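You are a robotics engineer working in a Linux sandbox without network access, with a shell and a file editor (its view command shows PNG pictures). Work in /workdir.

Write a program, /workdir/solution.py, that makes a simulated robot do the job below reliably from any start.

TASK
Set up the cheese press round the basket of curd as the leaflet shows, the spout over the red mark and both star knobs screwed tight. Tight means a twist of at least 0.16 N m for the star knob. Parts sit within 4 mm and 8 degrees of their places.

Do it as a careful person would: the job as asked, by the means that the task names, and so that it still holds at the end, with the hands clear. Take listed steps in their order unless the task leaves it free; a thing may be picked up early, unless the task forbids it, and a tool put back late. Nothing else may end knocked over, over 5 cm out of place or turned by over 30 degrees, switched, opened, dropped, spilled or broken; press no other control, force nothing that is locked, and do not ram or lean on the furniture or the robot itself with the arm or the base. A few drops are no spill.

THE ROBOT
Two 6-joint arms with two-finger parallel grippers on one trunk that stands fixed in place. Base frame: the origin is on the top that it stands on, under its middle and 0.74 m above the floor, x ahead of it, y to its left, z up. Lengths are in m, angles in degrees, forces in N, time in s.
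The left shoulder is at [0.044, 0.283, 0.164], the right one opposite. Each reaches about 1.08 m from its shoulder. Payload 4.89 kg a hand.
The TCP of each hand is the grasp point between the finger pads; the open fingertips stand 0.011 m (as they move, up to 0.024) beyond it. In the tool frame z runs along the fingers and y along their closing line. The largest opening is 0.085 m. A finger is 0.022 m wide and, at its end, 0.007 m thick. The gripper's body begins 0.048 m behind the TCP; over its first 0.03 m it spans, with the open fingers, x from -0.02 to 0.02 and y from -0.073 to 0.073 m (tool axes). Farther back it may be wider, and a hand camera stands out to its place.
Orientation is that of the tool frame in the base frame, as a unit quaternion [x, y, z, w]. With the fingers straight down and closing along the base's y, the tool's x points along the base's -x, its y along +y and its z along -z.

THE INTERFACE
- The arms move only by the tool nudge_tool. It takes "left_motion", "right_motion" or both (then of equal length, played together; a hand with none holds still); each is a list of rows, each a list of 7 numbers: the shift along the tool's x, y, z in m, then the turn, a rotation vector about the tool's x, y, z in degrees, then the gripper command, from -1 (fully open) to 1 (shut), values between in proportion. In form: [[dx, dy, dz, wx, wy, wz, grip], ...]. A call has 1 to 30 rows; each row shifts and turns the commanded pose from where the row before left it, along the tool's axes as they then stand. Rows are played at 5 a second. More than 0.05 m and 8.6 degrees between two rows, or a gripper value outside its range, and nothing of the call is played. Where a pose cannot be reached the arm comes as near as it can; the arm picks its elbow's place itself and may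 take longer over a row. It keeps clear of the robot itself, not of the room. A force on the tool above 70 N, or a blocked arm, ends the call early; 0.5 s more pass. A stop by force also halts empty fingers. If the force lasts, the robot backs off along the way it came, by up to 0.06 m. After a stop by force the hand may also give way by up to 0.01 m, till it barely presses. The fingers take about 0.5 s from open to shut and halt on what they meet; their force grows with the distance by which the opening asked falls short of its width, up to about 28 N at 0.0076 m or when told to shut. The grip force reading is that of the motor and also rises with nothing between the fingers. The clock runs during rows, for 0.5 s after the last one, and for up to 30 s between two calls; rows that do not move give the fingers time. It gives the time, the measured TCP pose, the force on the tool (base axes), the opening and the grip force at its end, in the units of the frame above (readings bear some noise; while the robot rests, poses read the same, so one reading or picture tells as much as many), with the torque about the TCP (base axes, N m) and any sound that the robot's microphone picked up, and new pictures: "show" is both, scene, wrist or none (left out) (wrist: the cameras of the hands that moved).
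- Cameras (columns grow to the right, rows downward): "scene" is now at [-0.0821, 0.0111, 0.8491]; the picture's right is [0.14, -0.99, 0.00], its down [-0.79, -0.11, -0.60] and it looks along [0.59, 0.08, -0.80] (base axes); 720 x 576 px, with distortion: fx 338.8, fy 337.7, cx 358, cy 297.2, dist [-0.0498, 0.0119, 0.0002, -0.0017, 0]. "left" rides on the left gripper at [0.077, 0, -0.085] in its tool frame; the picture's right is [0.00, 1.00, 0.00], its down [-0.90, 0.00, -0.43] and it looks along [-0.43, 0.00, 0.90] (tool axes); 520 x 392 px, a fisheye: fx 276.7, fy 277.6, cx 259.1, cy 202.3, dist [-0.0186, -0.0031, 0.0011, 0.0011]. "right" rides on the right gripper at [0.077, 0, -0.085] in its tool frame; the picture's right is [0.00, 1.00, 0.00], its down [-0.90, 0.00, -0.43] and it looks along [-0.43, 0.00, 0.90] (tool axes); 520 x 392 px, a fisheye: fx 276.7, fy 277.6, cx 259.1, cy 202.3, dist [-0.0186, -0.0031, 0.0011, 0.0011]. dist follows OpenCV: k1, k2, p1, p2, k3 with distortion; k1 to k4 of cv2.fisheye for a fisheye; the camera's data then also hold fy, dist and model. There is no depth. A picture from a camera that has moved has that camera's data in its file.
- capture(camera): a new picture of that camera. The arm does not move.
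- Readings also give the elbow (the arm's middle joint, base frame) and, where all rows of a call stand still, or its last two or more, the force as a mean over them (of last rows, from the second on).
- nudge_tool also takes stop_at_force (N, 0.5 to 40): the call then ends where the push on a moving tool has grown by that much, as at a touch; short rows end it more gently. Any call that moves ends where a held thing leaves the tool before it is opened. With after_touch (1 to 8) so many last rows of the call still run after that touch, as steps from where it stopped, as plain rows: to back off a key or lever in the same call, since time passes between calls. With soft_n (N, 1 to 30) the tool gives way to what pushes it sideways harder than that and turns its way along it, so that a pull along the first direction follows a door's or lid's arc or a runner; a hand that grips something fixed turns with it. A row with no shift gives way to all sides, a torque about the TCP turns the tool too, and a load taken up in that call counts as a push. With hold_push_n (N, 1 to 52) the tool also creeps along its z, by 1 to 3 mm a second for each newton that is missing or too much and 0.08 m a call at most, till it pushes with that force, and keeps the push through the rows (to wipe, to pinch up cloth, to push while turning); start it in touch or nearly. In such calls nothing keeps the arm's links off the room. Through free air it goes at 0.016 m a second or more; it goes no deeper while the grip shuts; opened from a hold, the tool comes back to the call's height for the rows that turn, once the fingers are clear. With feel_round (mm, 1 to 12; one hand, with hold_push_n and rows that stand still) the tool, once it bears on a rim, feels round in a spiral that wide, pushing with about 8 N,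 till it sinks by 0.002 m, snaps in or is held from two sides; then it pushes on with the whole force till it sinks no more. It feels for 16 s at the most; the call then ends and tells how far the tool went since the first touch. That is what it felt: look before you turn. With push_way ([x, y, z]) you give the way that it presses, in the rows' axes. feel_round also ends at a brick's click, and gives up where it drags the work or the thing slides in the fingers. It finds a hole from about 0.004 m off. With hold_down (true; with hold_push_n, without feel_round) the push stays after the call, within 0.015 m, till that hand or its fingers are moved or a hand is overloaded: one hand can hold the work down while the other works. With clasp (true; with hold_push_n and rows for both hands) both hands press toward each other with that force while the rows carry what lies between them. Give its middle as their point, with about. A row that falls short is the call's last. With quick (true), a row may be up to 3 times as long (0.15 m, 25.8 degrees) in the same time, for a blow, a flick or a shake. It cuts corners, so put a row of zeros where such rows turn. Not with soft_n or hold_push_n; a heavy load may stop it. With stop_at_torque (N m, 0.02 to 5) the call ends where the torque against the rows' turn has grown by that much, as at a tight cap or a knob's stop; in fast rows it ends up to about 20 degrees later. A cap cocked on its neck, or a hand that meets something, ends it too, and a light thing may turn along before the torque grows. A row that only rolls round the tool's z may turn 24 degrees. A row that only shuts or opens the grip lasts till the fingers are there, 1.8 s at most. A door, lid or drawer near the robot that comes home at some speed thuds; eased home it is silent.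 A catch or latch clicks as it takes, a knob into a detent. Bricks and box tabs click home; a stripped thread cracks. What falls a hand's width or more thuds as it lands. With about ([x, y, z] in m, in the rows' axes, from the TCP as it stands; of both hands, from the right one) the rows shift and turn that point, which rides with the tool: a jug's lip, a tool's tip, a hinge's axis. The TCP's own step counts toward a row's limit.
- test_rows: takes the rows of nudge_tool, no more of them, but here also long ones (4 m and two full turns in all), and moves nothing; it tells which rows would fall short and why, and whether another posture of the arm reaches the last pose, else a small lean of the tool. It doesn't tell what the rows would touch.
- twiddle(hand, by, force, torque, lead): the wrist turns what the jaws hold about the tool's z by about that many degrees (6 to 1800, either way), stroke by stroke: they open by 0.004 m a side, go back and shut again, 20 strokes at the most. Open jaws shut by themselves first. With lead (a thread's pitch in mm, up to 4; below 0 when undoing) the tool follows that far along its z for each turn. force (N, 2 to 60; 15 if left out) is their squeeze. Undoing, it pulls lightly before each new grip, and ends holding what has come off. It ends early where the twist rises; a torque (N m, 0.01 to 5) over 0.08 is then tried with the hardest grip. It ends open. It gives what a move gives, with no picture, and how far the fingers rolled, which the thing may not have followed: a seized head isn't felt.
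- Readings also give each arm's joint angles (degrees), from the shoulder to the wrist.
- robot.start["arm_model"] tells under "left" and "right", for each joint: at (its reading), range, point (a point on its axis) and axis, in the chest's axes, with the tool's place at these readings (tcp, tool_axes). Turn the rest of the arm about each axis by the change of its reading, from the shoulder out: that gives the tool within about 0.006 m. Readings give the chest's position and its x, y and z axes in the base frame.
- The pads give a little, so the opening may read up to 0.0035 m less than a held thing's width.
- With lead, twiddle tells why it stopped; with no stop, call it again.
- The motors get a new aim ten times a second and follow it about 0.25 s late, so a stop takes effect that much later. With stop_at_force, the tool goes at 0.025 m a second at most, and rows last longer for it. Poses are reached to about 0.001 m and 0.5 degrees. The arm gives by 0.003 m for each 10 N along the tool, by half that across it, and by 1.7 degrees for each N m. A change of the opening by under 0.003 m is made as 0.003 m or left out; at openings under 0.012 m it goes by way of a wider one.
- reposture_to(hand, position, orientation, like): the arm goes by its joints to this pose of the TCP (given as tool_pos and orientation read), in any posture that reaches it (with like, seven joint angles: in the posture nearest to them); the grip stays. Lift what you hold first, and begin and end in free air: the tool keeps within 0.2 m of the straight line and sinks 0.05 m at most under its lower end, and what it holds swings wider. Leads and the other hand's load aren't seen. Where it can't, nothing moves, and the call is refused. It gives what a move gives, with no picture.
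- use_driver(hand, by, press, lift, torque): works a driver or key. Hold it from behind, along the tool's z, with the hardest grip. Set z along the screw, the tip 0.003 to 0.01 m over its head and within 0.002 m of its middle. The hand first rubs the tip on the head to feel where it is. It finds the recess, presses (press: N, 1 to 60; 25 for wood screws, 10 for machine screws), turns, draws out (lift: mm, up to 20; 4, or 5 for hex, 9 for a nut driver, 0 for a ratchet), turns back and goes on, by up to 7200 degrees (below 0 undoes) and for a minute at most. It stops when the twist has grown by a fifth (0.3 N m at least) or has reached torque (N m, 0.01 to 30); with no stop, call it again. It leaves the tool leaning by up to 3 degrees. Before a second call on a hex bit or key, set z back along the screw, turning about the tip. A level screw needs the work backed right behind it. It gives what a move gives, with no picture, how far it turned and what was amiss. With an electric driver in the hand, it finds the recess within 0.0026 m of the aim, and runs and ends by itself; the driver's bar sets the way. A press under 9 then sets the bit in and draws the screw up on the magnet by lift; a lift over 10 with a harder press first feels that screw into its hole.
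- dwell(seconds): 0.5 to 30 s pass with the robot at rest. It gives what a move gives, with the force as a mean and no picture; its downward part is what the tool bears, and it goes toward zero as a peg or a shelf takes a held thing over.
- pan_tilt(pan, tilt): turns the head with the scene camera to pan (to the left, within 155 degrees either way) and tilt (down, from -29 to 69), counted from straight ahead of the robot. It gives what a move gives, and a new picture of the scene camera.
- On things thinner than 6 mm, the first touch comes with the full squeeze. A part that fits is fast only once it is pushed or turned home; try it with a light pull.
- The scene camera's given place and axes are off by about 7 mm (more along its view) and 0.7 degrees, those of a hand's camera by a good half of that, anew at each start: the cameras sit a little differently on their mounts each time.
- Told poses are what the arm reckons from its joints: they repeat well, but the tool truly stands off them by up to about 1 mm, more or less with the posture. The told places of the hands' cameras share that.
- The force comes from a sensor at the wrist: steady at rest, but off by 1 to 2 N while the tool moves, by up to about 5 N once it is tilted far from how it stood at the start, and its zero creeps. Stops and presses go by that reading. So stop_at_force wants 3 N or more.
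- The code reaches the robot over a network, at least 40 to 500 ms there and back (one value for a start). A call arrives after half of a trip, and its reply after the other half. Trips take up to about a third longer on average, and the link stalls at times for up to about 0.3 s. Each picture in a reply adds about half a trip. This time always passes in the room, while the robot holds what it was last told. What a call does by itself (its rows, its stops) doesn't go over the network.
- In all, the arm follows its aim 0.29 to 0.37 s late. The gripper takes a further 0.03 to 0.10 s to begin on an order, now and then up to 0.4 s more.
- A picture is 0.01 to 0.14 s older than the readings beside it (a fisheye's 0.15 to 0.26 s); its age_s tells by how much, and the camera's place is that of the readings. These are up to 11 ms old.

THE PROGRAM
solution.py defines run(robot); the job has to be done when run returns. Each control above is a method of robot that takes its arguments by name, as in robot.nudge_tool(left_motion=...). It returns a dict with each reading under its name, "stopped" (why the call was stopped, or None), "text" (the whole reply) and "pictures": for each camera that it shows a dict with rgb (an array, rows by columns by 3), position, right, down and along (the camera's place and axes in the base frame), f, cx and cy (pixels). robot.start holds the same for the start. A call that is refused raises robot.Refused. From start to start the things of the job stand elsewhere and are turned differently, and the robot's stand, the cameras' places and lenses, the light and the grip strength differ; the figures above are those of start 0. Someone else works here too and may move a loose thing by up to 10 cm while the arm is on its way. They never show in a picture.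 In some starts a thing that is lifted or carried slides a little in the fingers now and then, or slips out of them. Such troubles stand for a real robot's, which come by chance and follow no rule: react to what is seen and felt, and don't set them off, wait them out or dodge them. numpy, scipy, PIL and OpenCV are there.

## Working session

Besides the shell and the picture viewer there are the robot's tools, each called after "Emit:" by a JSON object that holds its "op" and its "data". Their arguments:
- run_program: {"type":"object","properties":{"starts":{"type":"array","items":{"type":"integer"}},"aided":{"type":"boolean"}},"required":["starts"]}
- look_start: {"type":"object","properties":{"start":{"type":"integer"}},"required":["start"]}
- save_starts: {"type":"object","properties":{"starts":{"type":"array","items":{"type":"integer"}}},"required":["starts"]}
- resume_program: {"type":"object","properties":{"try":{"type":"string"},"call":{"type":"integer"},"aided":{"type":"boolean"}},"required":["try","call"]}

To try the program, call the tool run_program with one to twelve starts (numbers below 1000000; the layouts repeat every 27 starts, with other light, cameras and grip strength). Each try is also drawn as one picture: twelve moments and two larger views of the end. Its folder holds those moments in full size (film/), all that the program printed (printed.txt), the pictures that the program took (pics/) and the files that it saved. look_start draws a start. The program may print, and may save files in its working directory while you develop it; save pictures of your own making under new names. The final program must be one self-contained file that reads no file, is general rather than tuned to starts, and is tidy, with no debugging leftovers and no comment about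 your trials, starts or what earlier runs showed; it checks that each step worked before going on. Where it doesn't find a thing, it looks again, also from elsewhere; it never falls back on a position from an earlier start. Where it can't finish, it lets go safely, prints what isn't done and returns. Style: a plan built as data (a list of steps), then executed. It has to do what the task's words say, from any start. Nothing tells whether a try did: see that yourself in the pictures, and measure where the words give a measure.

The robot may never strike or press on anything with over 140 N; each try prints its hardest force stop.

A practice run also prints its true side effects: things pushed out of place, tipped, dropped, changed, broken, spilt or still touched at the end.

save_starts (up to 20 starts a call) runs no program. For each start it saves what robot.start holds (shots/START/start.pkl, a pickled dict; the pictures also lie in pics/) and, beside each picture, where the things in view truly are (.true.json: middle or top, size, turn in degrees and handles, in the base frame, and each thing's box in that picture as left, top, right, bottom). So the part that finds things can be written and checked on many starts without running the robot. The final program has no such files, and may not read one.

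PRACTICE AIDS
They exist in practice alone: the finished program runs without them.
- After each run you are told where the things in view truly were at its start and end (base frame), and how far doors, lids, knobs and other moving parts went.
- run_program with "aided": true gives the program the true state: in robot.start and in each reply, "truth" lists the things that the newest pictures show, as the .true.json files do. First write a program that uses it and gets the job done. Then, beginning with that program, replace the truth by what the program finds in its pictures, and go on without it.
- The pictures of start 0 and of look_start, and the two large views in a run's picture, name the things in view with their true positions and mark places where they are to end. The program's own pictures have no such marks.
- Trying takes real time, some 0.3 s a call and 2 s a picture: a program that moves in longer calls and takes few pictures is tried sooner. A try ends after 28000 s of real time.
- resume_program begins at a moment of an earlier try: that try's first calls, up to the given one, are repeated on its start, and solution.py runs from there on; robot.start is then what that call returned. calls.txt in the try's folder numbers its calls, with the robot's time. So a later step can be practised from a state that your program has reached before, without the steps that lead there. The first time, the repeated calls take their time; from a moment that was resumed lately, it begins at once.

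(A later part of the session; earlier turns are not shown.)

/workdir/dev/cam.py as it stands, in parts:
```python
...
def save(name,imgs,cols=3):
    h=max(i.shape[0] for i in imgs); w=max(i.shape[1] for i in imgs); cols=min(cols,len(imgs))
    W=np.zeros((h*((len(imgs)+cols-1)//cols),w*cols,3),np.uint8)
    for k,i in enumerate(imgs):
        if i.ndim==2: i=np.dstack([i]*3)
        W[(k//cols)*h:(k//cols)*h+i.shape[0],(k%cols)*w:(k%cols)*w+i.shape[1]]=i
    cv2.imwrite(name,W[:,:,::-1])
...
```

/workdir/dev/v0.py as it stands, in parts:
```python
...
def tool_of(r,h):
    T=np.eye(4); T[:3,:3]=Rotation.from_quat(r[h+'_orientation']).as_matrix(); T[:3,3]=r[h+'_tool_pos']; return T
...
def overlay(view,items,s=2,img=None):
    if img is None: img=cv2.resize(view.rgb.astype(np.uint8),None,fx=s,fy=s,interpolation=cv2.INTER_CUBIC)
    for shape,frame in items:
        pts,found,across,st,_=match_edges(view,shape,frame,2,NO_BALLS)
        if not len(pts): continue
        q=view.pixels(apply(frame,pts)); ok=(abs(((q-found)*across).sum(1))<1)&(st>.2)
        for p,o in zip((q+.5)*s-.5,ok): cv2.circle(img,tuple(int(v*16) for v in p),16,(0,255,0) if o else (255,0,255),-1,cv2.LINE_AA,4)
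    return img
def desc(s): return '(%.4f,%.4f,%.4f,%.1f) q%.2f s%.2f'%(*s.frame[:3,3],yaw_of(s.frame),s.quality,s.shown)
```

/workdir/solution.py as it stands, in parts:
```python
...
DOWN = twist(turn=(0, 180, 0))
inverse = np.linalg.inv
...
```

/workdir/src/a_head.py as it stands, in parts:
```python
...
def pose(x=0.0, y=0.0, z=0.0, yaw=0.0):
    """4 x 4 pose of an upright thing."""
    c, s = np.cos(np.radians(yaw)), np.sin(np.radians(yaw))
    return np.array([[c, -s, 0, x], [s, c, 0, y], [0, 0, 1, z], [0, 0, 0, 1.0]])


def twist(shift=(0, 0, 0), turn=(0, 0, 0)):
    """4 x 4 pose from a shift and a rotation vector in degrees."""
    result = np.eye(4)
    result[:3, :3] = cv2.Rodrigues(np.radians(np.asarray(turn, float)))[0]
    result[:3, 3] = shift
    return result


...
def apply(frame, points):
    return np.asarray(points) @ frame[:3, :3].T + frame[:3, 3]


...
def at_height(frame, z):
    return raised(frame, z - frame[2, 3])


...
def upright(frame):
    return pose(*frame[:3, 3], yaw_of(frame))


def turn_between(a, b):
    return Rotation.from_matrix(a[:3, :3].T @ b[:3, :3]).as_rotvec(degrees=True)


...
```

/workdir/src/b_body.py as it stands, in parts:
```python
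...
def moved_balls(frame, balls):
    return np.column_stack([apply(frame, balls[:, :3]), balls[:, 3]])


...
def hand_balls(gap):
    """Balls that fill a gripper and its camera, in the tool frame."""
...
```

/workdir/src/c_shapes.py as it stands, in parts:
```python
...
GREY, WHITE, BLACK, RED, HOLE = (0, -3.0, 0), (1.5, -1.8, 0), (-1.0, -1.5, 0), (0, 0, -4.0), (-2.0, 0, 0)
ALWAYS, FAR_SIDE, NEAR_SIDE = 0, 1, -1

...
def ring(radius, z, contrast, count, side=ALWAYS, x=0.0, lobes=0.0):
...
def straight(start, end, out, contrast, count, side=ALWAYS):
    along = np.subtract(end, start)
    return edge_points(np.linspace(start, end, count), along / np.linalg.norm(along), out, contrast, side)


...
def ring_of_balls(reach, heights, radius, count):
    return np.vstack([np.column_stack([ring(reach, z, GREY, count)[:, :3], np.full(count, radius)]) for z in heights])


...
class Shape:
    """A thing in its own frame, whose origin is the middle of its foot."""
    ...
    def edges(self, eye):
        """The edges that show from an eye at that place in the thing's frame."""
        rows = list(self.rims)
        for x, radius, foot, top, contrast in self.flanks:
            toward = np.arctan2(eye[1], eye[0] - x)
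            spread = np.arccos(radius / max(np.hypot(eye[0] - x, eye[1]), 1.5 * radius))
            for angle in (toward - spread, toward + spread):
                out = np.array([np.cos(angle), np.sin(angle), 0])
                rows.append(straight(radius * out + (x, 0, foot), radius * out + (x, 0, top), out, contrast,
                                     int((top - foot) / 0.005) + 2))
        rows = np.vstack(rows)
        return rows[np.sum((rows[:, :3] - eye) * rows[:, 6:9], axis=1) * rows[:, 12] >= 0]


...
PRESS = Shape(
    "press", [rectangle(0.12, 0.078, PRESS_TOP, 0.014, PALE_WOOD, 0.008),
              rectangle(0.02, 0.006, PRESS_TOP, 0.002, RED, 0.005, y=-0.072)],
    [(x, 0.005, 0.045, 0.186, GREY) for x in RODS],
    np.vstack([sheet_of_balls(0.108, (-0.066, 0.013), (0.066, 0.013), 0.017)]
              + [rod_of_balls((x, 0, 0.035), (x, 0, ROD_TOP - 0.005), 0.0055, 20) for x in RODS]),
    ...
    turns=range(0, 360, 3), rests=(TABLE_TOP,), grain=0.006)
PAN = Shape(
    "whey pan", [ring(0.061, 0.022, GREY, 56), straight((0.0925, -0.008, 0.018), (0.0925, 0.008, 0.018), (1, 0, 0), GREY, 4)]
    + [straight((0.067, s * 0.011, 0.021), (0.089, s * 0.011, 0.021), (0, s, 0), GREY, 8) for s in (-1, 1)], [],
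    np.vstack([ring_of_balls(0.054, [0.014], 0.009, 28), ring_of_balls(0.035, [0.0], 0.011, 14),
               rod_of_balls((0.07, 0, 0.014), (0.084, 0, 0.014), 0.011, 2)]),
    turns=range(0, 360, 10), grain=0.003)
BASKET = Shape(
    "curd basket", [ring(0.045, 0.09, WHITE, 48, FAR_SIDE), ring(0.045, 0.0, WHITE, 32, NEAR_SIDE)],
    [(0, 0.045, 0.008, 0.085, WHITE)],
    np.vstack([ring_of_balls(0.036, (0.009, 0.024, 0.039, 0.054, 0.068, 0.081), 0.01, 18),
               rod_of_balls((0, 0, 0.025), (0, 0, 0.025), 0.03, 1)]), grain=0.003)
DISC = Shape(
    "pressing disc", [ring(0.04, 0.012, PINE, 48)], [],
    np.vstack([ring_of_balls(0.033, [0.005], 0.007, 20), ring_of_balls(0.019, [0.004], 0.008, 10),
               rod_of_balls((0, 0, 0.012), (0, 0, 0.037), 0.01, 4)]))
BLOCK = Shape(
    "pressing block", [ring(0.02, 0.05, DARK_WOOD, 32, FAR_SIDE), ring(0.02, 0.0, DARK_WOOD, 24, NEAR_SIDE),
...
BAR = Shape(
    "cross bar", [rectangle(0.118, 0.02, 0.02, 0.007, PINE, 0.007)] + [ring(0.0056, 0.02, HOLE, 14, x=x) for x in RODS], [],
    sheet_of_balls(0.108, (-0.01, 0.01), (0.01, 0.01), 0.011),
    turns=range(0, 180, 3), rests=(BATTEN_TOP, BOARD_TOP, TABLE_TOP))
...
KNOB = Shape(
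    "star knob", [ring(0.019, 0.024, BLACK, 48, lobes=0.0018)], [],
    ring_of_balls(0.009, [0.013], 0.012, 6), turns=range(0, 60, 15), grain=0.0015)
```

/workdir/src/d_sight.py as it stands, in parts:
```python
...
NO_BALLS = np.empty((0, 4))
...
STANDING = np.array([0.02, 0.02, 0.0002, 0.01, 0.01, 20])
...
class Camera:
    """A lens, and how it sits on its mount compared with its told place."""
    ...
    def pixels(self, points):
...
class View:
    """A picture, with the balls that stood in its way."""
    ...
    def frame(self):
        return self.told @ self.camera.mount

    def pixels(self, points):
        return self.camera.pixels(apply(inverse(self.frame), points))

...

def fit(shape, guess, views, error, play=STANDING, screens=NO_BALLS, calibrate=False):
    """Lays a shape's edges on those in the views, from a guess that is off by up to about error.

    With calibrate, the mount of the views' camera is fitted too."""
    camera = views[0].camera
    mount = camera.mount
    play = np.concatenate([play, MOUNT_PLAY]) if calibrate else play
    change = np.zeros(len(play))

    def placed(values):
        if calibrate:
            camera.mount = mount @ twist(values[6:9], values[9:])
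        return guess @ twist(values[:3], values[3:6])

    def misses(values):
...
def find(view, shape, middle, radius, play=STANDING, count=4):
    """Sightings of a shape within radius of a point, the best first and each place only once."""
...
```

```bash
cd /workdir/dev; cat > v3.py <<'E'
exec(open('v0.py').read())
o=pickle.load(open('/workdir/runs/006_start19/out.pkl','rb'))
P=pickle.load(open('P19.pkl','rb'))
def tool_from(p):
    v=View(Camera(p),p); M=np.eye(4); M[:3,:3]=Rotation.from_matrix(np.array([[0,1,0],[-.903,0,-.4296],[-.4296,0,.903]]).T).as_matrix(); M[:3,3]=(.077,0,-.085)
    return v.told@inverse(M)
raw=[r['pictures'][r['hand']] for r in o]
cam=Camera(raw[0]); V=[View(cam,p,moved_balls(tool_from(p),hand_balls(.085))) for p in raw[:10]]
ref=inverse(V[0].told)@View(cam,P[0]).told
def md(M): return np.round(M[:3,3]*1000,2),np.round(turn_between(np.eye(4),M),3)
print('SIFT',md(ref))
f=find(V[0],PRESS,(.48,.09),.05,UNCALIBRATED)[0]; print(desc(f)); G=upright(at_height(f.frame,0))
for idx in ([0,1,4],[0,1,2,4,5],[0,2,5],[1,4],[0,1,4,7],range(7),range(10)):
    cam.mount=np.eye(4); t0=time.time(); f=fit(PRESS,G,[V[i] for i in idx],.012,calibrate=True); print(list(idx),desc(f),md(cam.mount),'%.2f'%(time.time()-t0))
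for v in V: print('  ',desc(fit(PRESS,f.frame,[v],.003)), desc(fit(PRESS,f.frame,[v],.003,ANY_HEIGHT)))
V=[View(Camera(p),p,moved_balls(tool_from(q),hand_balls(.085))) for p,q in zip(P,raw)]
ims=[]
for i in (0,7,10,11,12,13,14,16,17,19,20,22,23,24,26,27,32,33,35,36,37):
    v=V[i]; items=[]; print(i,[(t['name'][-6:],t['centre'][:2]) for t in o[i]['truth'] if 'board' not in t['name'] and 'cheese' not in t['name']])
    for sh in (PAN,BASKET,DISC,BLOCK,BAR,COLLAR,KNOB):
        t0=time.time(); F=find(v,sh,v.frame[:2,3]+.4*v.frame[2,3]*v.frame[:2,2]*2,.2)
        g=[f for f in F if f.quality>.5]
        if g: print('    ',sh.name,'%.1f'%(time.time()-t0),[desc(f) for f in g])
        items+=[(sh,f.frame) for f in g]
    ims.append(overlay(v,items,1))
save('/workdir/m.png',ims[:20],4)
E
python v3.py
```

```text
SIFT (array([-0.16, -1.72,  1.76]), array([-0.265,  0.284, -0.235]))
(0.4817,0.0913,0.0029,103.2) q0.94 s1.00
[0, 1, 4] (0.4829,0.0925,0.0000,103.1) q0.90 s1.00 (array([-0.21, -2.97,  2.43]), array([-0.448,  0.215,  0.123])) 0.06
[0, 1, 2, 4, 5] (0.4828,0.0927,0.0000,103.0) q0.93 s1.00 (array([-0.02, -3.02,  2.38]), array([-0.449,  0.177,  0.165])) 0.09
[0, 2, 5] (0.4828,0.0927,0.0000,103.0) q0.95 s1.00 (array([ 0.08, -2.97,  2.38]), array([-0.44 ,  0.168,  0.132])) 0.06
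[1, 4] (0.4829,0.0925,0.0000,103.1) q0.90 s1.00 (array([-0.15, -3.27,  2.38]), array([-0.496,  0.208,  0.111])) 0.04
[0, 1, 4, 7] (0.4829,0.0925,-0.0001,103.5) q0.88 s0.99 (array([-0.67, -2.87,  2.69]), array([-0.413,  0.37 , -0.207])) 0.08
[0, 1, 2, 3, 4, 5, 6] (0.4828,0.0926,-0.0000,102.9) q0.91 s1.00 (array([ 0.51, -2.8 ,  2.4 ]), array([-0.421,  0.08 ,  0.215])) 0.12
[0, 1, 2, 3, 4, 5, 6, 7, 8, 9] (0.4828,0.0926,0.0003,103.3) q0.90 s0.98 (array([-0.07, -2.25,  2.18]), array([-0.345,  0.264, -0.118])) 0.18
   (0.4829,0.0926,0.0003,103.4) q0.93 s1.00 (0.4829,0.0926,0.0002,103.4) q0.94 s1.00
   (0.4827,0.0926,0.0004,103.3) q0.88 s1.00 (0.4827,0.0925,0.0005,103.3) q0.89 s1.00
   (0.4826,0.0928,0.0002,103.2) q0.96 s0.99 (0.4826,0.0928,0.0001,103.2) q0.96 s0.99
   (0.4828,0.0926,0.0002,103.1) q0.92 s1.00 (0.4828,0.0926,0.0001,103.1) q0.92 s1.00
   (0.4830,0.0925,0.0002,103.4) q0.86 s1.00 (0.4830,0.0925,0.0001,103.4) q0.88 s1.00
   (0.4828,0.0925,0.0003,103.4) q0.96 s1.00 (0.4828,0.0925,0.0002,103.4) q0.96 s1.00
   (0.4827,0.0929,0.0003,103.3) q0.91 s1.00 (0.4827,0.0929,0.0003,103.3) q0.90 s1.00
   (0.4830,0.0922,0.0006,103.6) q0.79 s0.95 (0.4830,0.0924,0.0011,103.6) q0.79 s0.95
   (0.4829,0.0924,0.0003,103.4) q0.91 s0.95 (0.4829,0.0924,0.0004,103.4) q0.90 s0.95
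   (0.4827,0.0925,0.0004,103.3) q0.97 s0.89 (0.4827,0.0925,0.0004,103.3) q0.97 s0.89
0 [('ey pan', [0.62, -0.242]), ('basket', [0.472, -0.268]), ('g disc', [0.627, 0.353]), (' block', [0.528, 0.345]), ('ss bar', [0.532, 0.475]), ('collar', [0.513, -0.144]), ('collar', [0.443, -0.149]), ('r knob', [0.446, 0.308]), ('r knob', [0.44, 0.377])]
     cross bar 0.5 ['(0.6531,0.0715,0.0000,89.8) q0.50 s0.97']
     star knob 0.1 ['(0.4446,0.3024,0.0160,35.6) q0.60 s1.00']
7 [('ey pan', [0.62, -0.242]), ('basket', [0.472, -0.268]), ('g disc', [0.627, 0.353]), (' block', [0.528, 0.345]), ('ss bar', [0.532, 0.475]), ('collar', [0.513, -0.144]), ('collar', [0.443, -0.149]), ('r knob', [0.446, 0.308]), ('r knob', [0.44, 0.377])]
     star knob 0.1 ['(0.4462,0.3068,0.0160,34.6) q0.83 s1.00', '(0.4400,0.3873,0.0000,35.4) q0.75 s1.00']
10 [('ey pan', [0.62, -0.242]), ('basket', [0.472, -0.268]), ('g disc', [0.627, 0.353]), (' block', [0.528, 0.345]), ('ss bar', [0.532, 0.475]), ('collar', [0.513, -0.144]), ('collar', [0.443, -0.149]), ('r knob', [0.446, 0.308]), ('r knob', [0.44, 0.377]), ('-shirt', [0.559, 0.769]), ('-shirt', [0.55, 0.771]), ('-shirt', [0.553, 0.775])]
     pressing disc 0.1 ['(0.6286,0.3532,0.0160,-0.0) q0.85 s1.00']
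     pressing block 0.2 ['(0.5288,0.3450,0.0158,0.6) q0.89 s1.00']
     cross bar 0.5 ['(0.5322,0.4765,0.0241,5.0) q0.99 s0.72']
     thrust collar 0.1 ['(0.6816,0.3560,-0.0000,0.0) q0.52 s1.00']
     star knob 0.1 ['(0.4465,0.3081,0.0159,34.9) q1.00 s1.00', '(0.4406,0.3775,0.0159,35.0) q0.96 s1.00']
11 [('ey pan', [0.62, -0.242]), ('basket', [0.472, -0.268]), ('g disc', [0.627, 0.353]), (' block', [0.528, 0.345]), ('ss bar', [0.532, 0.475]), ('collar', [0.513, -0.144]), ('collar', [0.443, -0.149]), ('r knob', [0.446, 0.308]), ('r knob', [0.44, 0.377]), ('-shirt', [0.559, 0.769]), ('-shirt', [0.55, 0.771]), ('-shirt', [0.553, 0.775])]
     pressing disc 0.1 ['(0.6287,0.3532,0.0161,-0.2) q0.90 s0.85']
     pressing block 0.2 ['(0.5290,0.3446,0.0158,0.5) q0.89 s1.00']
     cross bar 0.5 ['(0.5332,0.4742,0.0241,6.2) q0.68 s0.62', '(0.4249,0.4036,0.0240,95.1) q0.58 s0.62']
     star knob 0.1 ['(0.4409,0.3776,0.0160,35.1) q0.94 s1.00', '(0.4469,0.3083,0.0160,34.8) q0.71 s1.00']
12 [('ey pan', [0.62, -0.242]), ('basket', [0.472, -0.268]), ('g disc', [0.627, 0.353]), (' block', [0.528, 0.345]), ('ss bar', [0.532, 0.475]), ('collar', [0.513, -0.144]), ('collar', [0.443, -0.149]), ('r knob', [0.446, 0.308]), ('r knob', [0.44, 0.377]), ('-shirt', [0.559, 0.769]), ('-shirt', [0.55, 0.771]), ('-shirt', [0.553, 0.775])]
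     pressing disc 0.1 ['(0.6283,0.3536,0.0160,0.1) q0.90 s1.00']
     pressing block 0.2 ['(0.5288,0.3455,0.0158,0.6) q0.77 s1.00']
     cross bar 0.5 ['(0.5324,0.4767,0.0240,4.9) q0.97 s0.64']
     thrust collar 0.1 ['(0.6708,0.3556,-0.0000,0.2) q0.60 s1.00']
     star knob 0.1 ['(0.4465,0.3085,0.0159,35.0) q0.98 s1.00', '(0.4406,0.3779,0.0160,34.7) q0.94 s1.00']
13 [('ey pan', [0.62, -0.242]), ('basket', [0.472, -0.268]), ('g disc', [0.627, 0.353]), (' block', [0.528, 0.345]), ('ss bar', [0.532, 0.475]), ('collar', [0.513, -0.144]), ('collar', [0.443, -0.149]), ('r knob', [0.446, 0.308]), ('r knob', [0.44, 0.377]), ('-shirt', [0.559, 0.769]), ('-shirt', [0.55, 0.771]), ('-shirt', [0.553, 0.775])]
     pressing disc 0.1 ['(0.6280,0.3536,0.0161,-0.4) q0.96 s1.00']
     pressing block 0.2 ['(0.5289,0.3455,0.0160,-1.9) q0.81 s0.92']
     cross bar 0.5 ['(0.5325,0.4768,0.0241,4.8) q1.00 s0.64', '(0.5985,0.4824,0.0241,4.8) q0.53 s0.90']
14 [('ey pan', [0.62, -0.242]), ('basket', [0.472, -0.268]), ('g disc', [0.627, 0.353]), (' block', [0.528, 0.345]), ('ss bar', [0.532, 0.475]), ('collar', [0.513, -0.144]), ('collar', [0.443, -0.149]), ('r knob', [0.446, 0.308]), ('r knob', [0.44, 0.377]), ('-shirt', [0.559, 0.769]), ('-shirt', [0.55, 0.771]), ('-shirt', [0.553, 0.775])]
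     pressing disc 0.1 ['(0.6283,0.3532,0.0160,0.0) q0.96 s1.00']
     pressing block 0.2 ['(0.5284,0.3445,0.0158,0.5) q0.88 s1.00']
     cross bar 0.5 ['(0.5356,0.4738,0.0160,5.0) q0.71 s0.50']
     star knob 0.1 ['(0.4417,0.3777,0.0160,35.4) q0.60 s1.00', '(0.4480,0.3083,0.0160,34.8) q0.58 s1.00']
16 [('ey pan', [0.62, -0.242]), ('basket', [0.472, -0.268]), ('g disc', [0.627, 0.353]), (' block', [0.528, 0.345]), ('ss bar', [0.532, 0.475]), ('collar', [0.513, -0.144]), ('collar', [0.443, -0.149]), ('r knob', [0.446, 0.308]), ('r knob', [0.44, 0.377]), ('-shirt', [0.559, 0.769]), ('-shirt', [0.55, 0.771]), ('-shirt', [0.553, 0.775])]
     pressing block 0.2 ['(0.5295,0.3445,0.0158,0.3) q0.83 s0.95']
     cross bar 0.5 ['(0.5327,0.4700,0.0240,1.4) q0.60 s0.45']
     star knob 0.1 ['(0.4398,0.3774,0.0159,34.8) q0.79 s1.00', '(0.4566,0.2981,0.0000,33.2) q0.53 s0.75']
17 [('ey pan', [0.62, -0.242]), ('basket', [0.472, -0.268]), ('g disc', [0.627, 0.353]), (' block', [0.528, 0.345]), ('ss bar', [0.532, 0.475]), ('collar', [0.513, -0.144]), ('collar', [0.443, -0.149]), ('r knob', [0.446, 0.308]), ('r knob', [0.44, 0.377]), ('-shirt', [0.559, 0.769]), ('-shirt', [0.55, 0.771]), ('-shirt', [0.553, 0.775])]
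     pressing disc 0.1 ['(0.6297,0.3529,0.0160,0.0) q0.78 s0.56', '(0.4185,0.2853,0.0160,0.0) q0.55 s0.69']
     cross bar 0.5 ['(0.5325,0.4758,0.0243,5.0) q1.00 s0.69', '(0.4651,0.4699,0.0243,5.0) q0.51 s0.91']
     star knob 0.1 ['(0.4404,0.3779,0.0160,34.8) q0.92 s1.00', '(0.4518,0.2901,-0.0000,35.0) q0.54 s1.00']
19 [('ey pan', [0.62, -0.242]), ('basket', [0.472, -0.268]), ('g disc', [0.627, 0.353]), (' block', [0.528, 0.345]), ('ss bar', [0.532, 0.475]), ('collar', [0.513, -0.144]), ('collar', [0.443, -0.149]), ('r knob', [0.446, 0.308]), ('r knob', [0.44, 0.377]), ('-shirt', [0.559, 0.769]), ('-shirt', [0.553, 0.775]), ('-shirt', [0.55, 0.771]), ('ng tub', [0.275, 0.77])]
     pressing block 0.2 ['(0.5291,0.3444,0.0158,0.4) q0.96 s1.00']
     cross bar 0.5 ['(0.5327,0.4756,0.0243,4.8) q1.00 s1.00', '(0.5874,0.4802,0.0242,4.8) q0.53 s1.00']
     star knob 0.1 ['(0.4407,0.3780,0.0160,34.7) q0.96 s1.00', '(0.4467,0.3095,0.0160,34.7) q0.56 s1.00']
20 [('ey pan', [0.62, -0.242]), ('basket', [0.472, -0.268]), ('g disc', [0.627, 0.353]), (' block', [0.528, 0.345]), ('ss bar', [0.532, 0.475]), ('collar', [0.513, -0.144]), ('collar', [0.443, -0.149]), ('r knob', [0.446, 0.308]), ('r knob', [0.44, 0.377]), ('-shirt', [0.559, 0.769]), ('-shirt', [0.553, 0.775]), ('-shirt', [0.55, 0.771]), ('ng tub', [0.275, 0.77])]
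     pressing disc 0.1 ['(0.6284,0.3529,0.0160,-0.0) q0.88 s1.00']
     pressing block 0.2 ['(0.5286,0.3437,0.0159,0.3) q0.85 s1.00']
     cross bar 0.5 ['(0.5323,0.4755,0.0243,5.0) q1.00 s0.97', '(0.4104,0.3998,-0.0000,95.0) q0.51 s0.74']
     thrust collar 0.1 ['(0.6620,0.2998,0.0000,-0.0) q0.52 s1.00']
     star knob 0.1 ['(0.4331,0.3641,0.0000,34.7) q0.54 s0.77']
22 [('ey pan', [0.62, -0.242]), ('basket', [0.472, -0.268]), ('g disc', [0.627, 0.353]), (' block', [0.528, 0.345]), ('ss bar', [0.532, 0.475]), ('collar', [0.513, -0.144]), ('collar', [0.443, -0.149]), ('r knob', [0.446, 0.308]), ('r knob', [0.44, 0.377])]
     whey pan 0.2 ['(0.6211,-0.2568,0.0164,94.8) q0.83 s1.00']
     curd basket 0.1 ['(0.4720,-0.2673,0.0160,0.2) q1.00 s0.53', '(0.6000,-0.2520,0.0156,-9.8) q0.71 s1.00']
     thrust collar 0.1 ['(0.5134,-0.1447,0.0160,0.3) q0.98 s1.00']
23 [('ey pan', [0.62, -0.242]), ('basket', [0.472, -0.268]), ('g disc', [0.627, 0.353]), (' block', [0.528, 0.345]), ('ss bar', [0.532, 0.475]), ('collar', [0.513, -0.144]), ('collar', [0.443, -0.149]), ('r knob', [0.446, 0.308]), ('r knob', [0.44, 0.377])]
     whey pan 0.2 ['(0.6216,-0.2572,0.0164,94.4) q0.86 s1.00']
     curd basket 0.1 ['(0.4723,-0.2677,0.0158,0.5) q0.99 s1.00']
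     thrust collar 0.1 ['(0.5139,-0.1454,0.0160,0.1) q1.00 s0.71', '(0.4443,-0.1505,0.0160,0.1) q0.92 s1.00']
24 [('ey pan', [0.62, -0.242]), ('basket', [0.472, -0.268]), ('g disc', [0.627, 0.353]), (' block', [0.528, 0.345]), ('ss bar', [0.532, 0.475]), ('collar', [0.513, -0.144]), ('collar', [0.443, -0.149]), ('r knob', [0.446, 0.308]), ('r knob', [0.44, 0.377])]
     whey pan 0.2 ['(0.6224,-0.2572,0.0164,93.9) q0.83 s1.00']
     curd basket 0.1 ['(0.4724,-0.2677,0.0161,-0.6) q0.95 s0.81', '(0.6420,-0.2640,0.0001,-1.4) q0.51 s1.00']
     thrust collar 0.1 ['(0.5144,-0.1447,0.0160,0.1) q1.00 s1.00', '(0.4447,-0.1495,0.0160,0.1) q0.96 s1.00']
26 [('ey pan', [0.62, -0.242]), ('basket', [0.472, -0.268]), ('g disc', [0.627, 0.353]), (' block', [0.528, 0.345]), ('ss bar', [0.532, 0.475]), ('collar', [0.513, -0.144]), ('collar', [0.443, -0.149]), ('r knob', [0.446, 0.308]), ('r knob', [0.44, 0.377])]
     whey pan 0.2 ['(0.6218,-0.2565,0.0164,93.5) q0.87 s1.00']
     curd basket 0.1 ['(0.4727,-0.2673,0.0158,0.4) q0.99 s1.00']
     thrust collar 0.1 ['(0.5144,-0.1444,0.0159,0.4) q1.00 s1.00', '(0.4346,-0.1483,0.0000,-0.3) q0.98 s1.00']
27 [('ey pan', [0.62, -0.242]), ('basket', [0.472, -0.268]), ('g disc', [0.627, 0.353]), (' block', [0.528, 0.345]), ('ss bar', [0.532, 0.475]), ('collar', [0.513, -0.144]), ('collar', [0.443, -0.149]), ('r knob', [0.446, 0.308]), ('r knob', [0.44, 0.377])]
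     whey pan 0.2 ['(0.6225,-0.2567,0.0164,94.1) q0.80 s1.00']
     curd basket 0.1 ['(0.4726,-0.2679,0.0160,-0.1) q0.95 s0.84']
     thrust collar 0.1 ['(0.5145,-0.1448,0.0160,0.2) q1.00 s1.00', '(0.4450,-0.1499,0.0160,0.1) q0.96 s1.00']
32 [('ey pan', [0.612, -0.179]), ('basket', [0.472, -0.268]), ('g disc', [0.627, 0.353]), (' block', [0.528, 0.345]), ('ss bar', [0.532, 0.475]), ('collar', [0.513, -0.144]), ('collar', [0.443, -0.149]), ('r knob', [0.446, 0.308]), ('r knob', [0.44, 0.377])]
     whey pan 0.2 ['(0.6133,-0.1955,0.0161,56.8) q0.89 s0.61']
     curd basket 0.1 ['(0.4720,-0.2677,0.0160,-0.0) q1.00 s1.00']
     thrust collar 0.1 ['(0.5128,-0.1452,0.0160,0.3) q1.00 s1.00', '(0.4432,-0.1505,0.0160,0.1) q0.92 s1.00']
33 [('ey pan', [0.612, -0.179]), ('basket', [0.472, -0.268]), ('g disc', [0.627, 0.353]), (' block', [0.528, 0.345]), ('ss bar', [0.532, 0.475]), ('collar', [0.513, -0.144]), ('collar', [0.443, -0.149]), ('r knob', [0.446, 0.308]), ('r knob', [0.44, 0.377])]
     whey pan 0.2 ['(0.6135,-0.1952,0.0162,95.4) q0.78 s0.84']
     curd basket 0.1 ['(0.4725,-0.2682,0.0159,0.1) q1.00 s1.00']
     pressing disc 0.1 ['(0.6126,-0.1963,0.0160,-0.2) q0.56 s1.00']
     thrust collar 0.1 ['(0.5138,-0.1456,0.0160,0.2) q1.00 s1.00', '(0.4441,-0.1504,0.0160,0.0) q0.97 s0.69']
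35 [('ey pan', [0.612, -0.179]), ('basket', [0.472, -0.268]), ('g disc', [0.627, 0.353]), (' block', [0.528, 0.345]), ('ss bar', [0.532, 0.475]), ('collar', [0.513, -0.144]), ('collar', [0.443, -0.149]), ('r knob', [0.446, 0.308]), ('r knob', [0.44, 0.377])]
     whey pan 0.2 ['(0.4839,-0.2671,0.0165,67.5) q0.79 s0.93']
     curd basket 0.1 ['(0.4721,-0.2673,0.0160,-0.7) q0.60 s1.00']
     thrust collar 0.1 ['(0.4431,-0.1500,0.0160,-0.1) q0.96 s1.00']
     star knob 0.1 ['(0.5209,-0.3979,-0.0000,42.3) q0.70 s0.21']
36 [('ey pan', [0.612, -0.179]), ('basket', [0.472, -0.268]), ('g disc', [0.627, 0.353]), (' block', [0.528, 0.345]), ('ss bar', [0.532, 0.475]), ('collar', [0.513, -0.144]), ('collar', [0.443, -0.149]), ('r knob', [0.446, 0.308]), ('r knob', [0.44, 0.377])]
     curd basket 0.1 ['(0.4719,-0.2674,0.0159,-0.3) q0.96 s0.37']
     thrust collar 0.1 ['(0.5118,-0.1440,0.0159,0.3) q0.92 s1.00', '(0.4424,-0.1492,0.0159,0.4) q0.88 s1.00']
     star knob 0.1 ['(0.5728,-0.3465,-0.0000,21.2) q0.57 s0.44']
37 [('ey pan', [0.612, -0.179]), ('basket', [0.472, -0.268]), ('g disc', [0.627, 0.353]), (' block', [0.528, 0.345]), ('ss bar', [0.532, 0.475]), ('collar', [0.513, -0.144]), ('collar', [0.443, -0.149]), ('r knob', [0.446, 0.308]), ('r knob', [0.44, 0.377])]
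     curd basket 0.1 ['(0.4726,-0.2680,0.0160,-0.1) q1.00 s0.22']
     thrust collar 0.1 ['(0.4430,-0.1491,0.0159,0.4) q0.81 s1.00', '(0.5131,-0.1436,0.0160,0.1) q0.95 s0.42']
```

View /workdir/m.png

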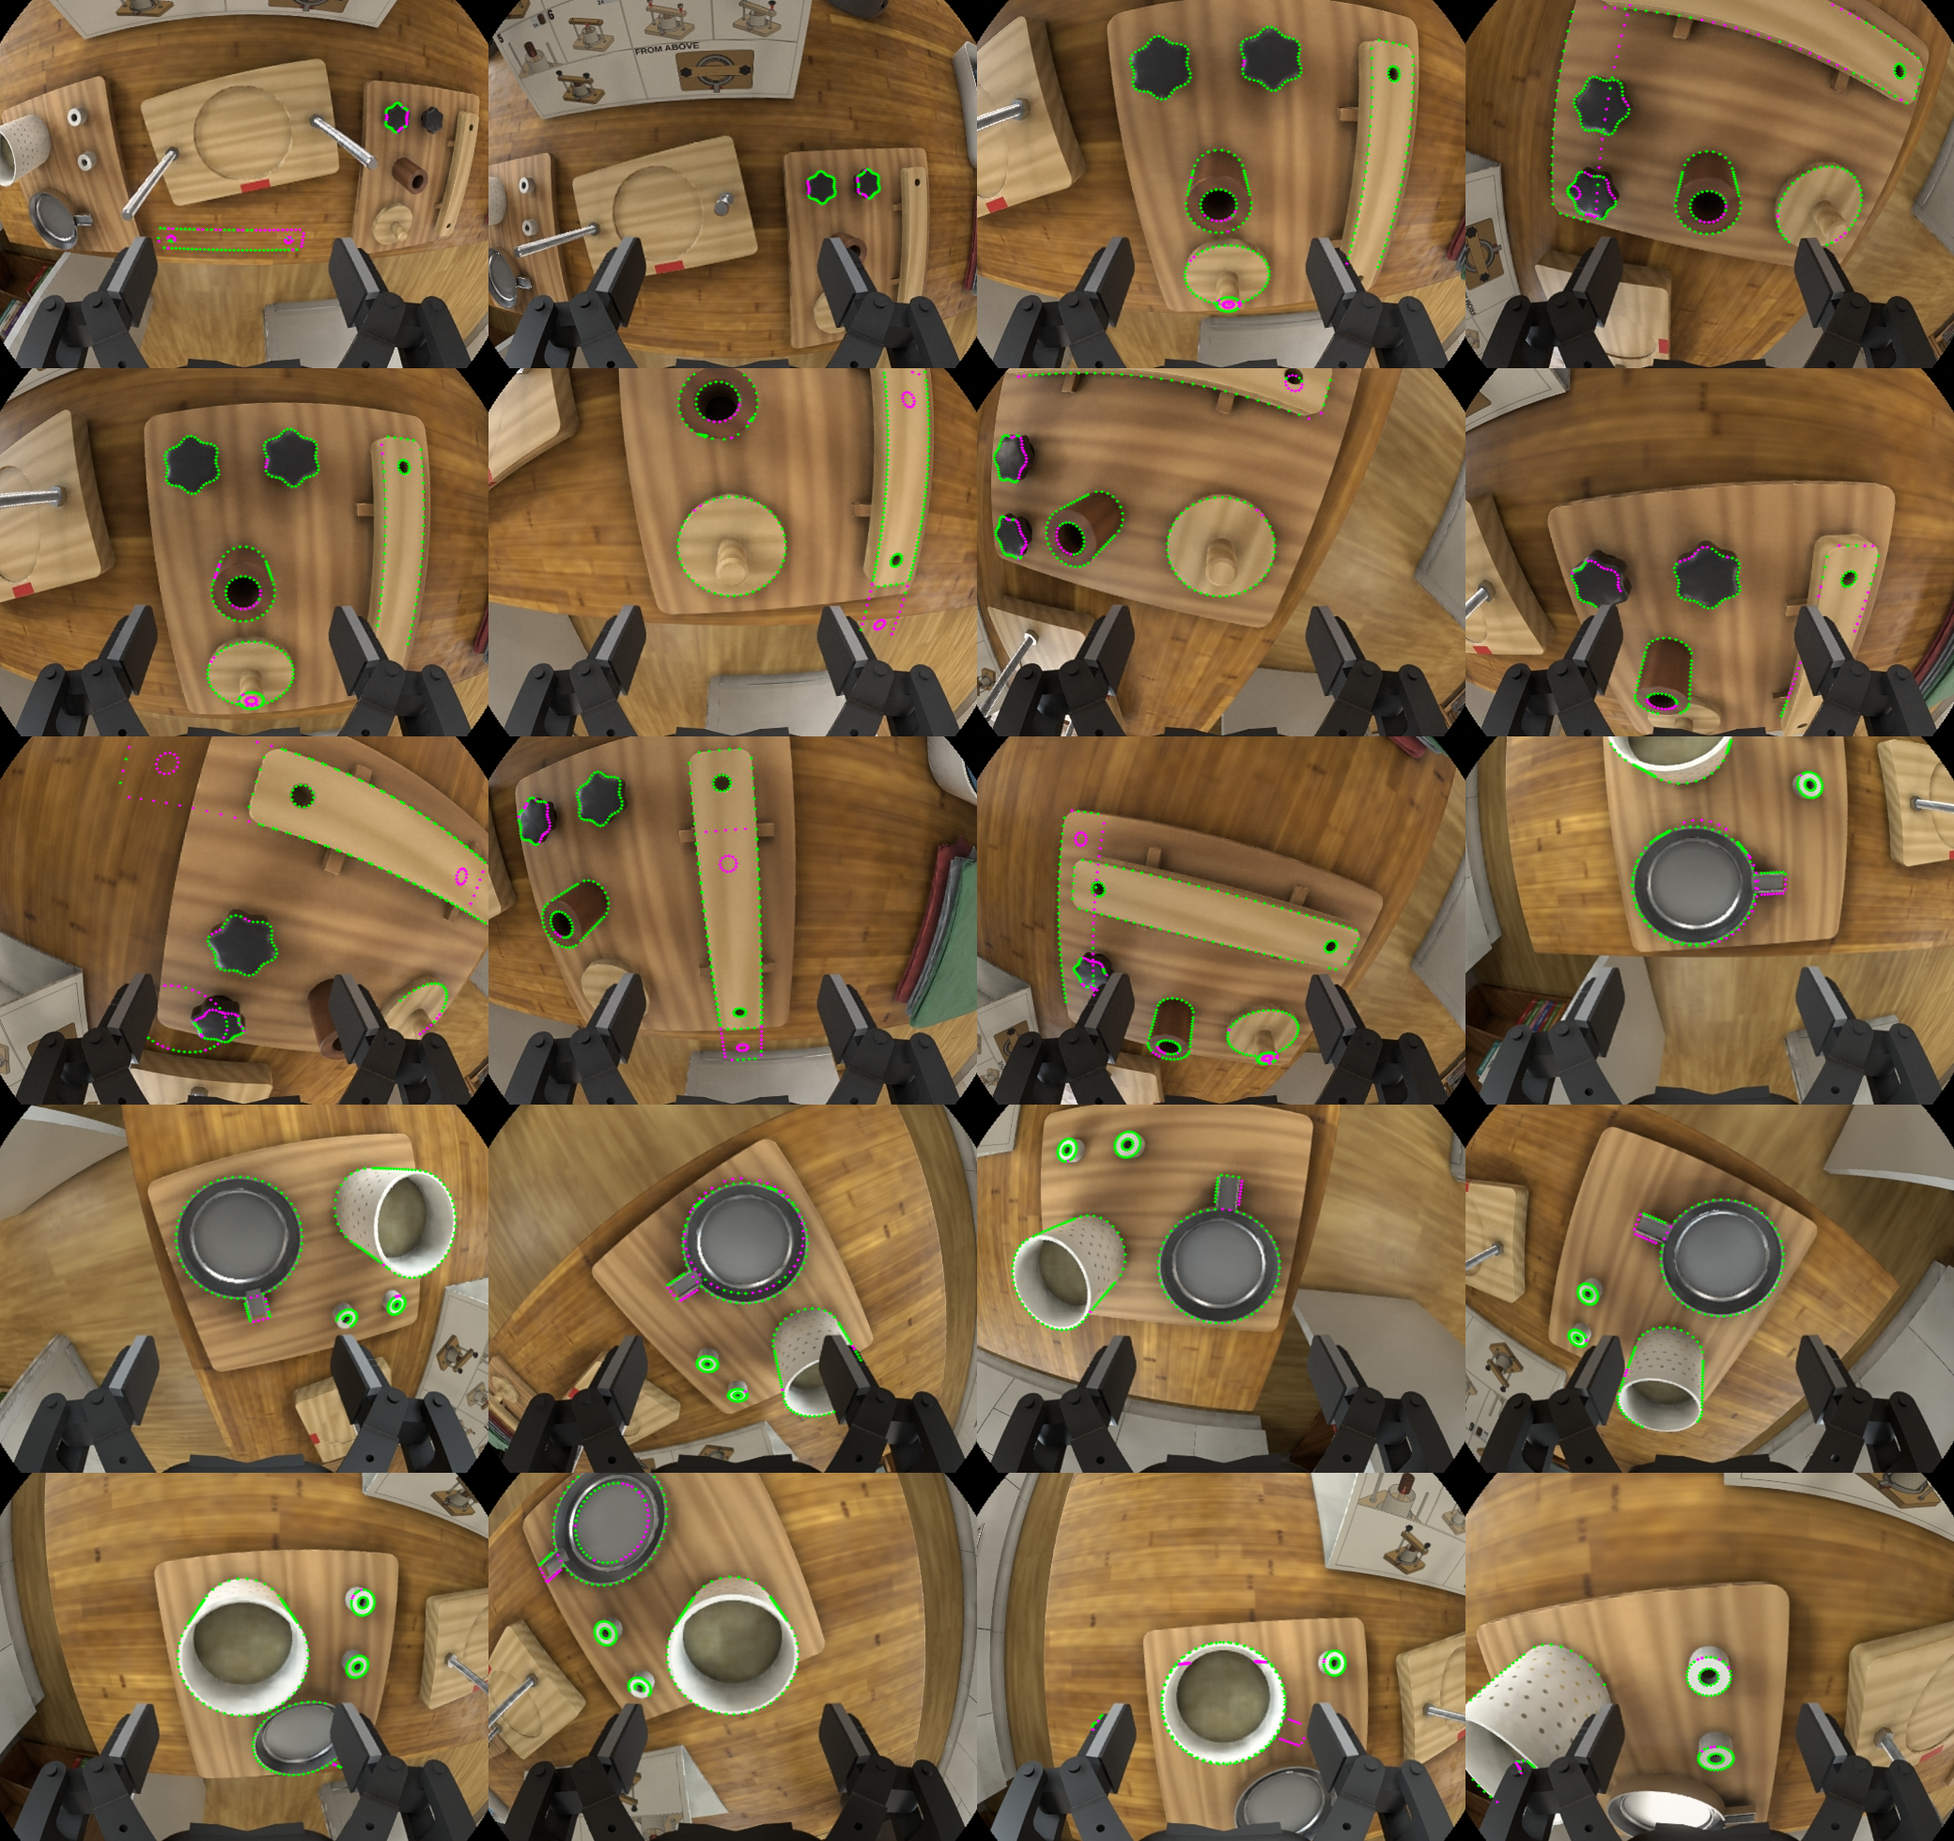

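```bash
cd /workdir; python - <<'E'
p='src/c_shapes.py'; s=open(p).read()
s=s.replace('''            toward = np.arctan2(eye[1], eye[0] - x)
            spread = np.arccos(radius / max(np.hypot(eye[0] - x, eye[1]), 1.5 * radius))
            for angle in (toward - spread, toward + spread):
''','''            distance, toward = np.hypot(eye[0] - x, eye[1]), np.arctan2(eye[1], eye[0] - x)
            if distance < radius + 0.012:
                continue
            for angle in toward + np.array([-1, 1]) * np.arccos(radius / distance):
''')
a=s.index('PAN = Shape('); b=s.index('    np.vstack([ring_of_balls(0.054')
s=s[:a]+'''PAN = Shape(
    "whey pan", [ring(0.061, 0.022, GREY, 56)[2:-2], ring(0.0495, 0.006, RIB, 28)]
    + [straight((0.067, s * 0.011, z), (0.089, s * 0.011, z), (0, s, 0), GREY, 10, side)
       for s in (-1, 1) for z, side in ((0.022, FAR_SIDE), (0.014, NEAR_SIDE))], [],
'''+s[b:]
s=s.replace('''[ring(0.045, 0.09, WHITE, 48, FAR_SIDE), ring(0.045, 0.0, WHITE, 32, NEAR_SIDE)],''','''[ring(0.045, 0.09, WHITE, 48, FAR_SIDE), ring(0.045, 0.0, WHITE, 32, NEAR_SIDE),
                    ring(0.042, 0.05, CURD, 32, FAR_SIDE)],''')
s=s.replace('''[ring(0.019, 0.024, BLACK, 48, lobes=0.0018)]''','''[ring(0.019, 0.024, contrast, 48, side, lobes=0.0018) for contrast, side in ((BLACK, FAR_SIDE), (GREY, NEAR_SIDE))]''')
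s=s.replace("ALWAYS, FAR_SIDE","RIB, CURD, PEG_TOP = (2.0, 0, 0), (-1.5, 2.0, 0), (3.0, 0, 0)\nALWAYS, FAR_SIDE")
s=s.replace('BLOCK = Shape(','''PEG = Shape("disc's peg", [ring(0.0095, 0.046, PEG_TOP, 32, FAR_SIDE)], [(0, 0.01, 0.03, 0.044, PEG_TOP)], DISC.balls)
BLOCK = Shape(''')
open(p,'w').write(s)
p='src/d_sight.py'; s=open(p).read()
s=s.replace('''def fit(shape, guess, views, error, play=STANDING, screens=NO_BALLS, calibrate=False):
    """Lays a shape's edges on those in the views, from a guess that is off by up to about error.

    With calibrate, the mount of the views' camera is fitted too."""
    camera = views[0].camera
    mount = camera.mount
''','''def fit(shape, guess, views, error, play=STANDING, screens=NO_BALLS, pivot=None, calibrate=False):
    """Lays a shape's edges on those in the views, from a guess that is off by up to about error.

    The play counts in the pivot's axes, else in the thing's. With calibrate, the camera's mount is fitted too."""
    camera = views[0].camera
    mount, pivot = camera.mount, guess if pivot is None else pivot
''')
s=s.replace("        return guess @ twist(values[:3], values[3:6])\n","        return pivot @ twist(values[:3], values[3:6]) @ inverse(pivot) @ guess\n")
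open(p,'w').write(s)
E
cd dev; cat > v4.py <<'E'
exec(open('v0.py').read())
P=pickle.load(open('P19.pkl','rb'))
def tool_from(p):
    v=View(Camera(p),p); M=np.eye(4); M[:3,:3]=Rotation.from_matrix(np.array([[0,1,0],[-.903,0,-.4296],[-.4296,0,.903]]).T).as_matrix(); M[:3,3]=(.077,0,-.085)
    return v.told@inverse(M)
V=[View(Camera(p),p,moved_balls(tool_from(p),hand_balls(.085))+(0,0,0,.002)) for p in P]
def crop(v,sh,F,s=4,n=90):
    im=overlay(v,[(sh,F)],s); c=(v.pixels(apply(F,[[0,0,.03]]))[0]*s).astype(int); im=np.pad(im,((n*s,n*s),(n*s,n*s),(0,0)))
    return cv2.resize(im[c[1]:c[1]+2*n*s,c[0]:c[0]+2*n*s],(400,400),interpolation=cv2.INTER_AREA)
ims=[]
for i in (22,23,24,26,29):
    f=fit(PAN,pose(.6215,-.257,.016,94),[V[i]],.003); print('pan',desc(f)); ims.append(crop(V[i],PAN,f.frame,n=110))
for i in (23,26,32,33,35):
    f=fit(BASKET,pose(.472,-.268,.016),[V[i]],.003); print('bas',desc(f)); ims.append(crop(V[i],BASKET,f.frame))
for i in (10,11,14,16,19):
    f=fit(KNOB,pose(.4465,.308,.016,35),[V[i]],.003); print('knob',desc(f)); ims.append(crop(V[i],KNOB,f.frame,8,45))
o=pickle.load(open('/workdir/runs/010_start19/out.pkl','rb'))
raw=pickle.load(open('/workdir/runs/006_start19/out.pkl','rb'))
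def view(r):
    h=r['hand']; p=r['pictures'][h]; k=0 if h=='left' else 22; c=Camera(p); c.mount=inverse(View(c,raw[k]['pictures'][h]).told)@V[k].told
    return View(c,p,moved_balls(tool_of(r['read'],h),hand_balls(round(r['read'][h+'_finger_gap'],3)))+(0,0,0,.002))
PR=pose(.4827,.0925,0,103.4)
for i,sh,F in ((2,PAN,PR@pose(0,0,.027,-90)),(4,BASKET,PR@pose(0,0,.031)),(11,PEG,PR@pose(0,0,.081)),(15,PEG,PR@pose(0,0,.081)),(18,BLOCK,PR@pose(0,0,.093))):
    v=view(o[i]); f=fit(sh,F,[v],.003); print(o[i]['tag'],desc(f),'press',desc(fit(PRESS,PR,[v],.004))); ims.append(crop(v,sh,f.frame@pose(),4,70))
for i,sh,z in ((7,DISC,.0496),(8,DISC,.0496),(14,BLOCK,.0543),(15,BLOCK,.0543),(22,BAR,.025)):
    v=view(o[i]); T=tool_of(o[i]['read'],'left'); F=T@DOWN@pose(0,0,-z); f=fit(sh,F,[v],.003,np.array([.003,.001,.002,.3,3,.3]),pivot=T); print(o[i]['tag'],desc(f),(inverse(T)@f.frame)[:3,3],turn_between(F,f.frame),'press',desc(fit(PRESS,PR,[v],.004,screens=moved_balls(F,sh.balls)))); ims.append(crop(v,sh,f.frame,3,100 if i<22 else 190))
save('/workdir/m.png',ims,5)
E
python v4.py
```

```text
pan (0.6216,-0.2568,0.0164,93.6) q0.84 s1.00
pan (0.6216,-0.2571,0.0164,93.7) q0.86 s1.00
pan (0.6220,-0.2570,0.0164,95.0) q0.86 s1.00
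pan (0.6218,-0.2569,0.0163,93.5) q0.83 s1.00
pan (0.6221,-0.2425,0.0160,90.5) q0.05 s0.77
bas (0.4723,-0.2677,0.0157,1.0) q0.87 s1.00
bas (0.4728,-0.2672,0.0158,0.8) q0.94 s1.00
bas (0.4720,-0.2677,0.0159,0.5) q0.80 s1.00
bas (0.4725,-0.2682,0.0158,0.7) q0.80 s1.00
bas (0.4721,-0.2673,0.0159,0.7) q0.56 s0.90
knob (0.4465,0.3082,0.0160,34.4) q0.90 s1.00
knob (0.4469,0.3084,0.0160,34.9) q0.81 s1.00
knob (0.4477,0.3083,0.0160,34.9) q0.96 s1.00
knob (0.4455,0.3083,0.0159,34.9) q0.91 s0.67
knob (0.4467,0.3088,0.0159,34.7) q0.94 s1.00
pan done (0.4815,0.0917,0.0272,13.4) q0.87 s1.00 press (0.4824,0.0922,-0.0005,103.5) q0.87 s0.88
basket done (0.4814,0.0932,0.0307,105.3) q0.83 s1.00 press (0.4821,0.0923,-0.0005,103.4) q0.83 s0.78
disc done (0.4822,0.0921,0.0810,103.3) q1.00 s1.00 press (0.4827,0.0929,0.0000,103.4) q0.81 s1.00
block above (0.4824,0.0922,0.0810,103.4) q0.96 s1.00 press (0.4828,0.0929,0.0002,103.5) q0.80 s1.00
block done (0.4826,0.0931,0.0930,103.6) q0.44 s1.00 press (0.4828,0.0929,-0.0001,103.4) q0.79 s1.00
disc lifted (0.6283,0.3535,0.0605,-0.0) q0.82 s0.79 [ 0.0003 -0.0001  0.0501] [-0.0629 -6.6243 -0.0037] press (0.4824,0.0921,0.0000,103.4) q1.00 s0.07
disc above (0.4816,0.0916,0.2204,0.0) q0.76 s0.79 [0.0005 0.0002 0.0499] [-0.0326 -5.4107 -0.0015] press (0.4828,0.0926,0.0001,103.6) q0.94 s0.81
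block lifted (0.5296,0.3462,0.0562,0.0) q0.71 s0.94 [-0.0013  0.0005  0.0539] [ 0.239  -0.5331  0.0011] press (0.4830,0.0923,0.0001,103.5) q0.74 s0.31
block above (0.4831,0.0927,0.2158,0.0) q0.60 s0.94 [-0.0012  0.0007  0.0537] [ 0.2836 -0.6245  0.0016] press (0.4828,0.0929,0.0002,103.5) q0.88 s0.90
bar above (0.4826,0.0928,0.2352,103.5) q0.88 s0.47 [-0.0001  0.0001  0.0245] [ 0.0818  0.2173 -0.014 ] press (0.4828,0.0928,0.0002,103.5) q0.74 s0.34
```

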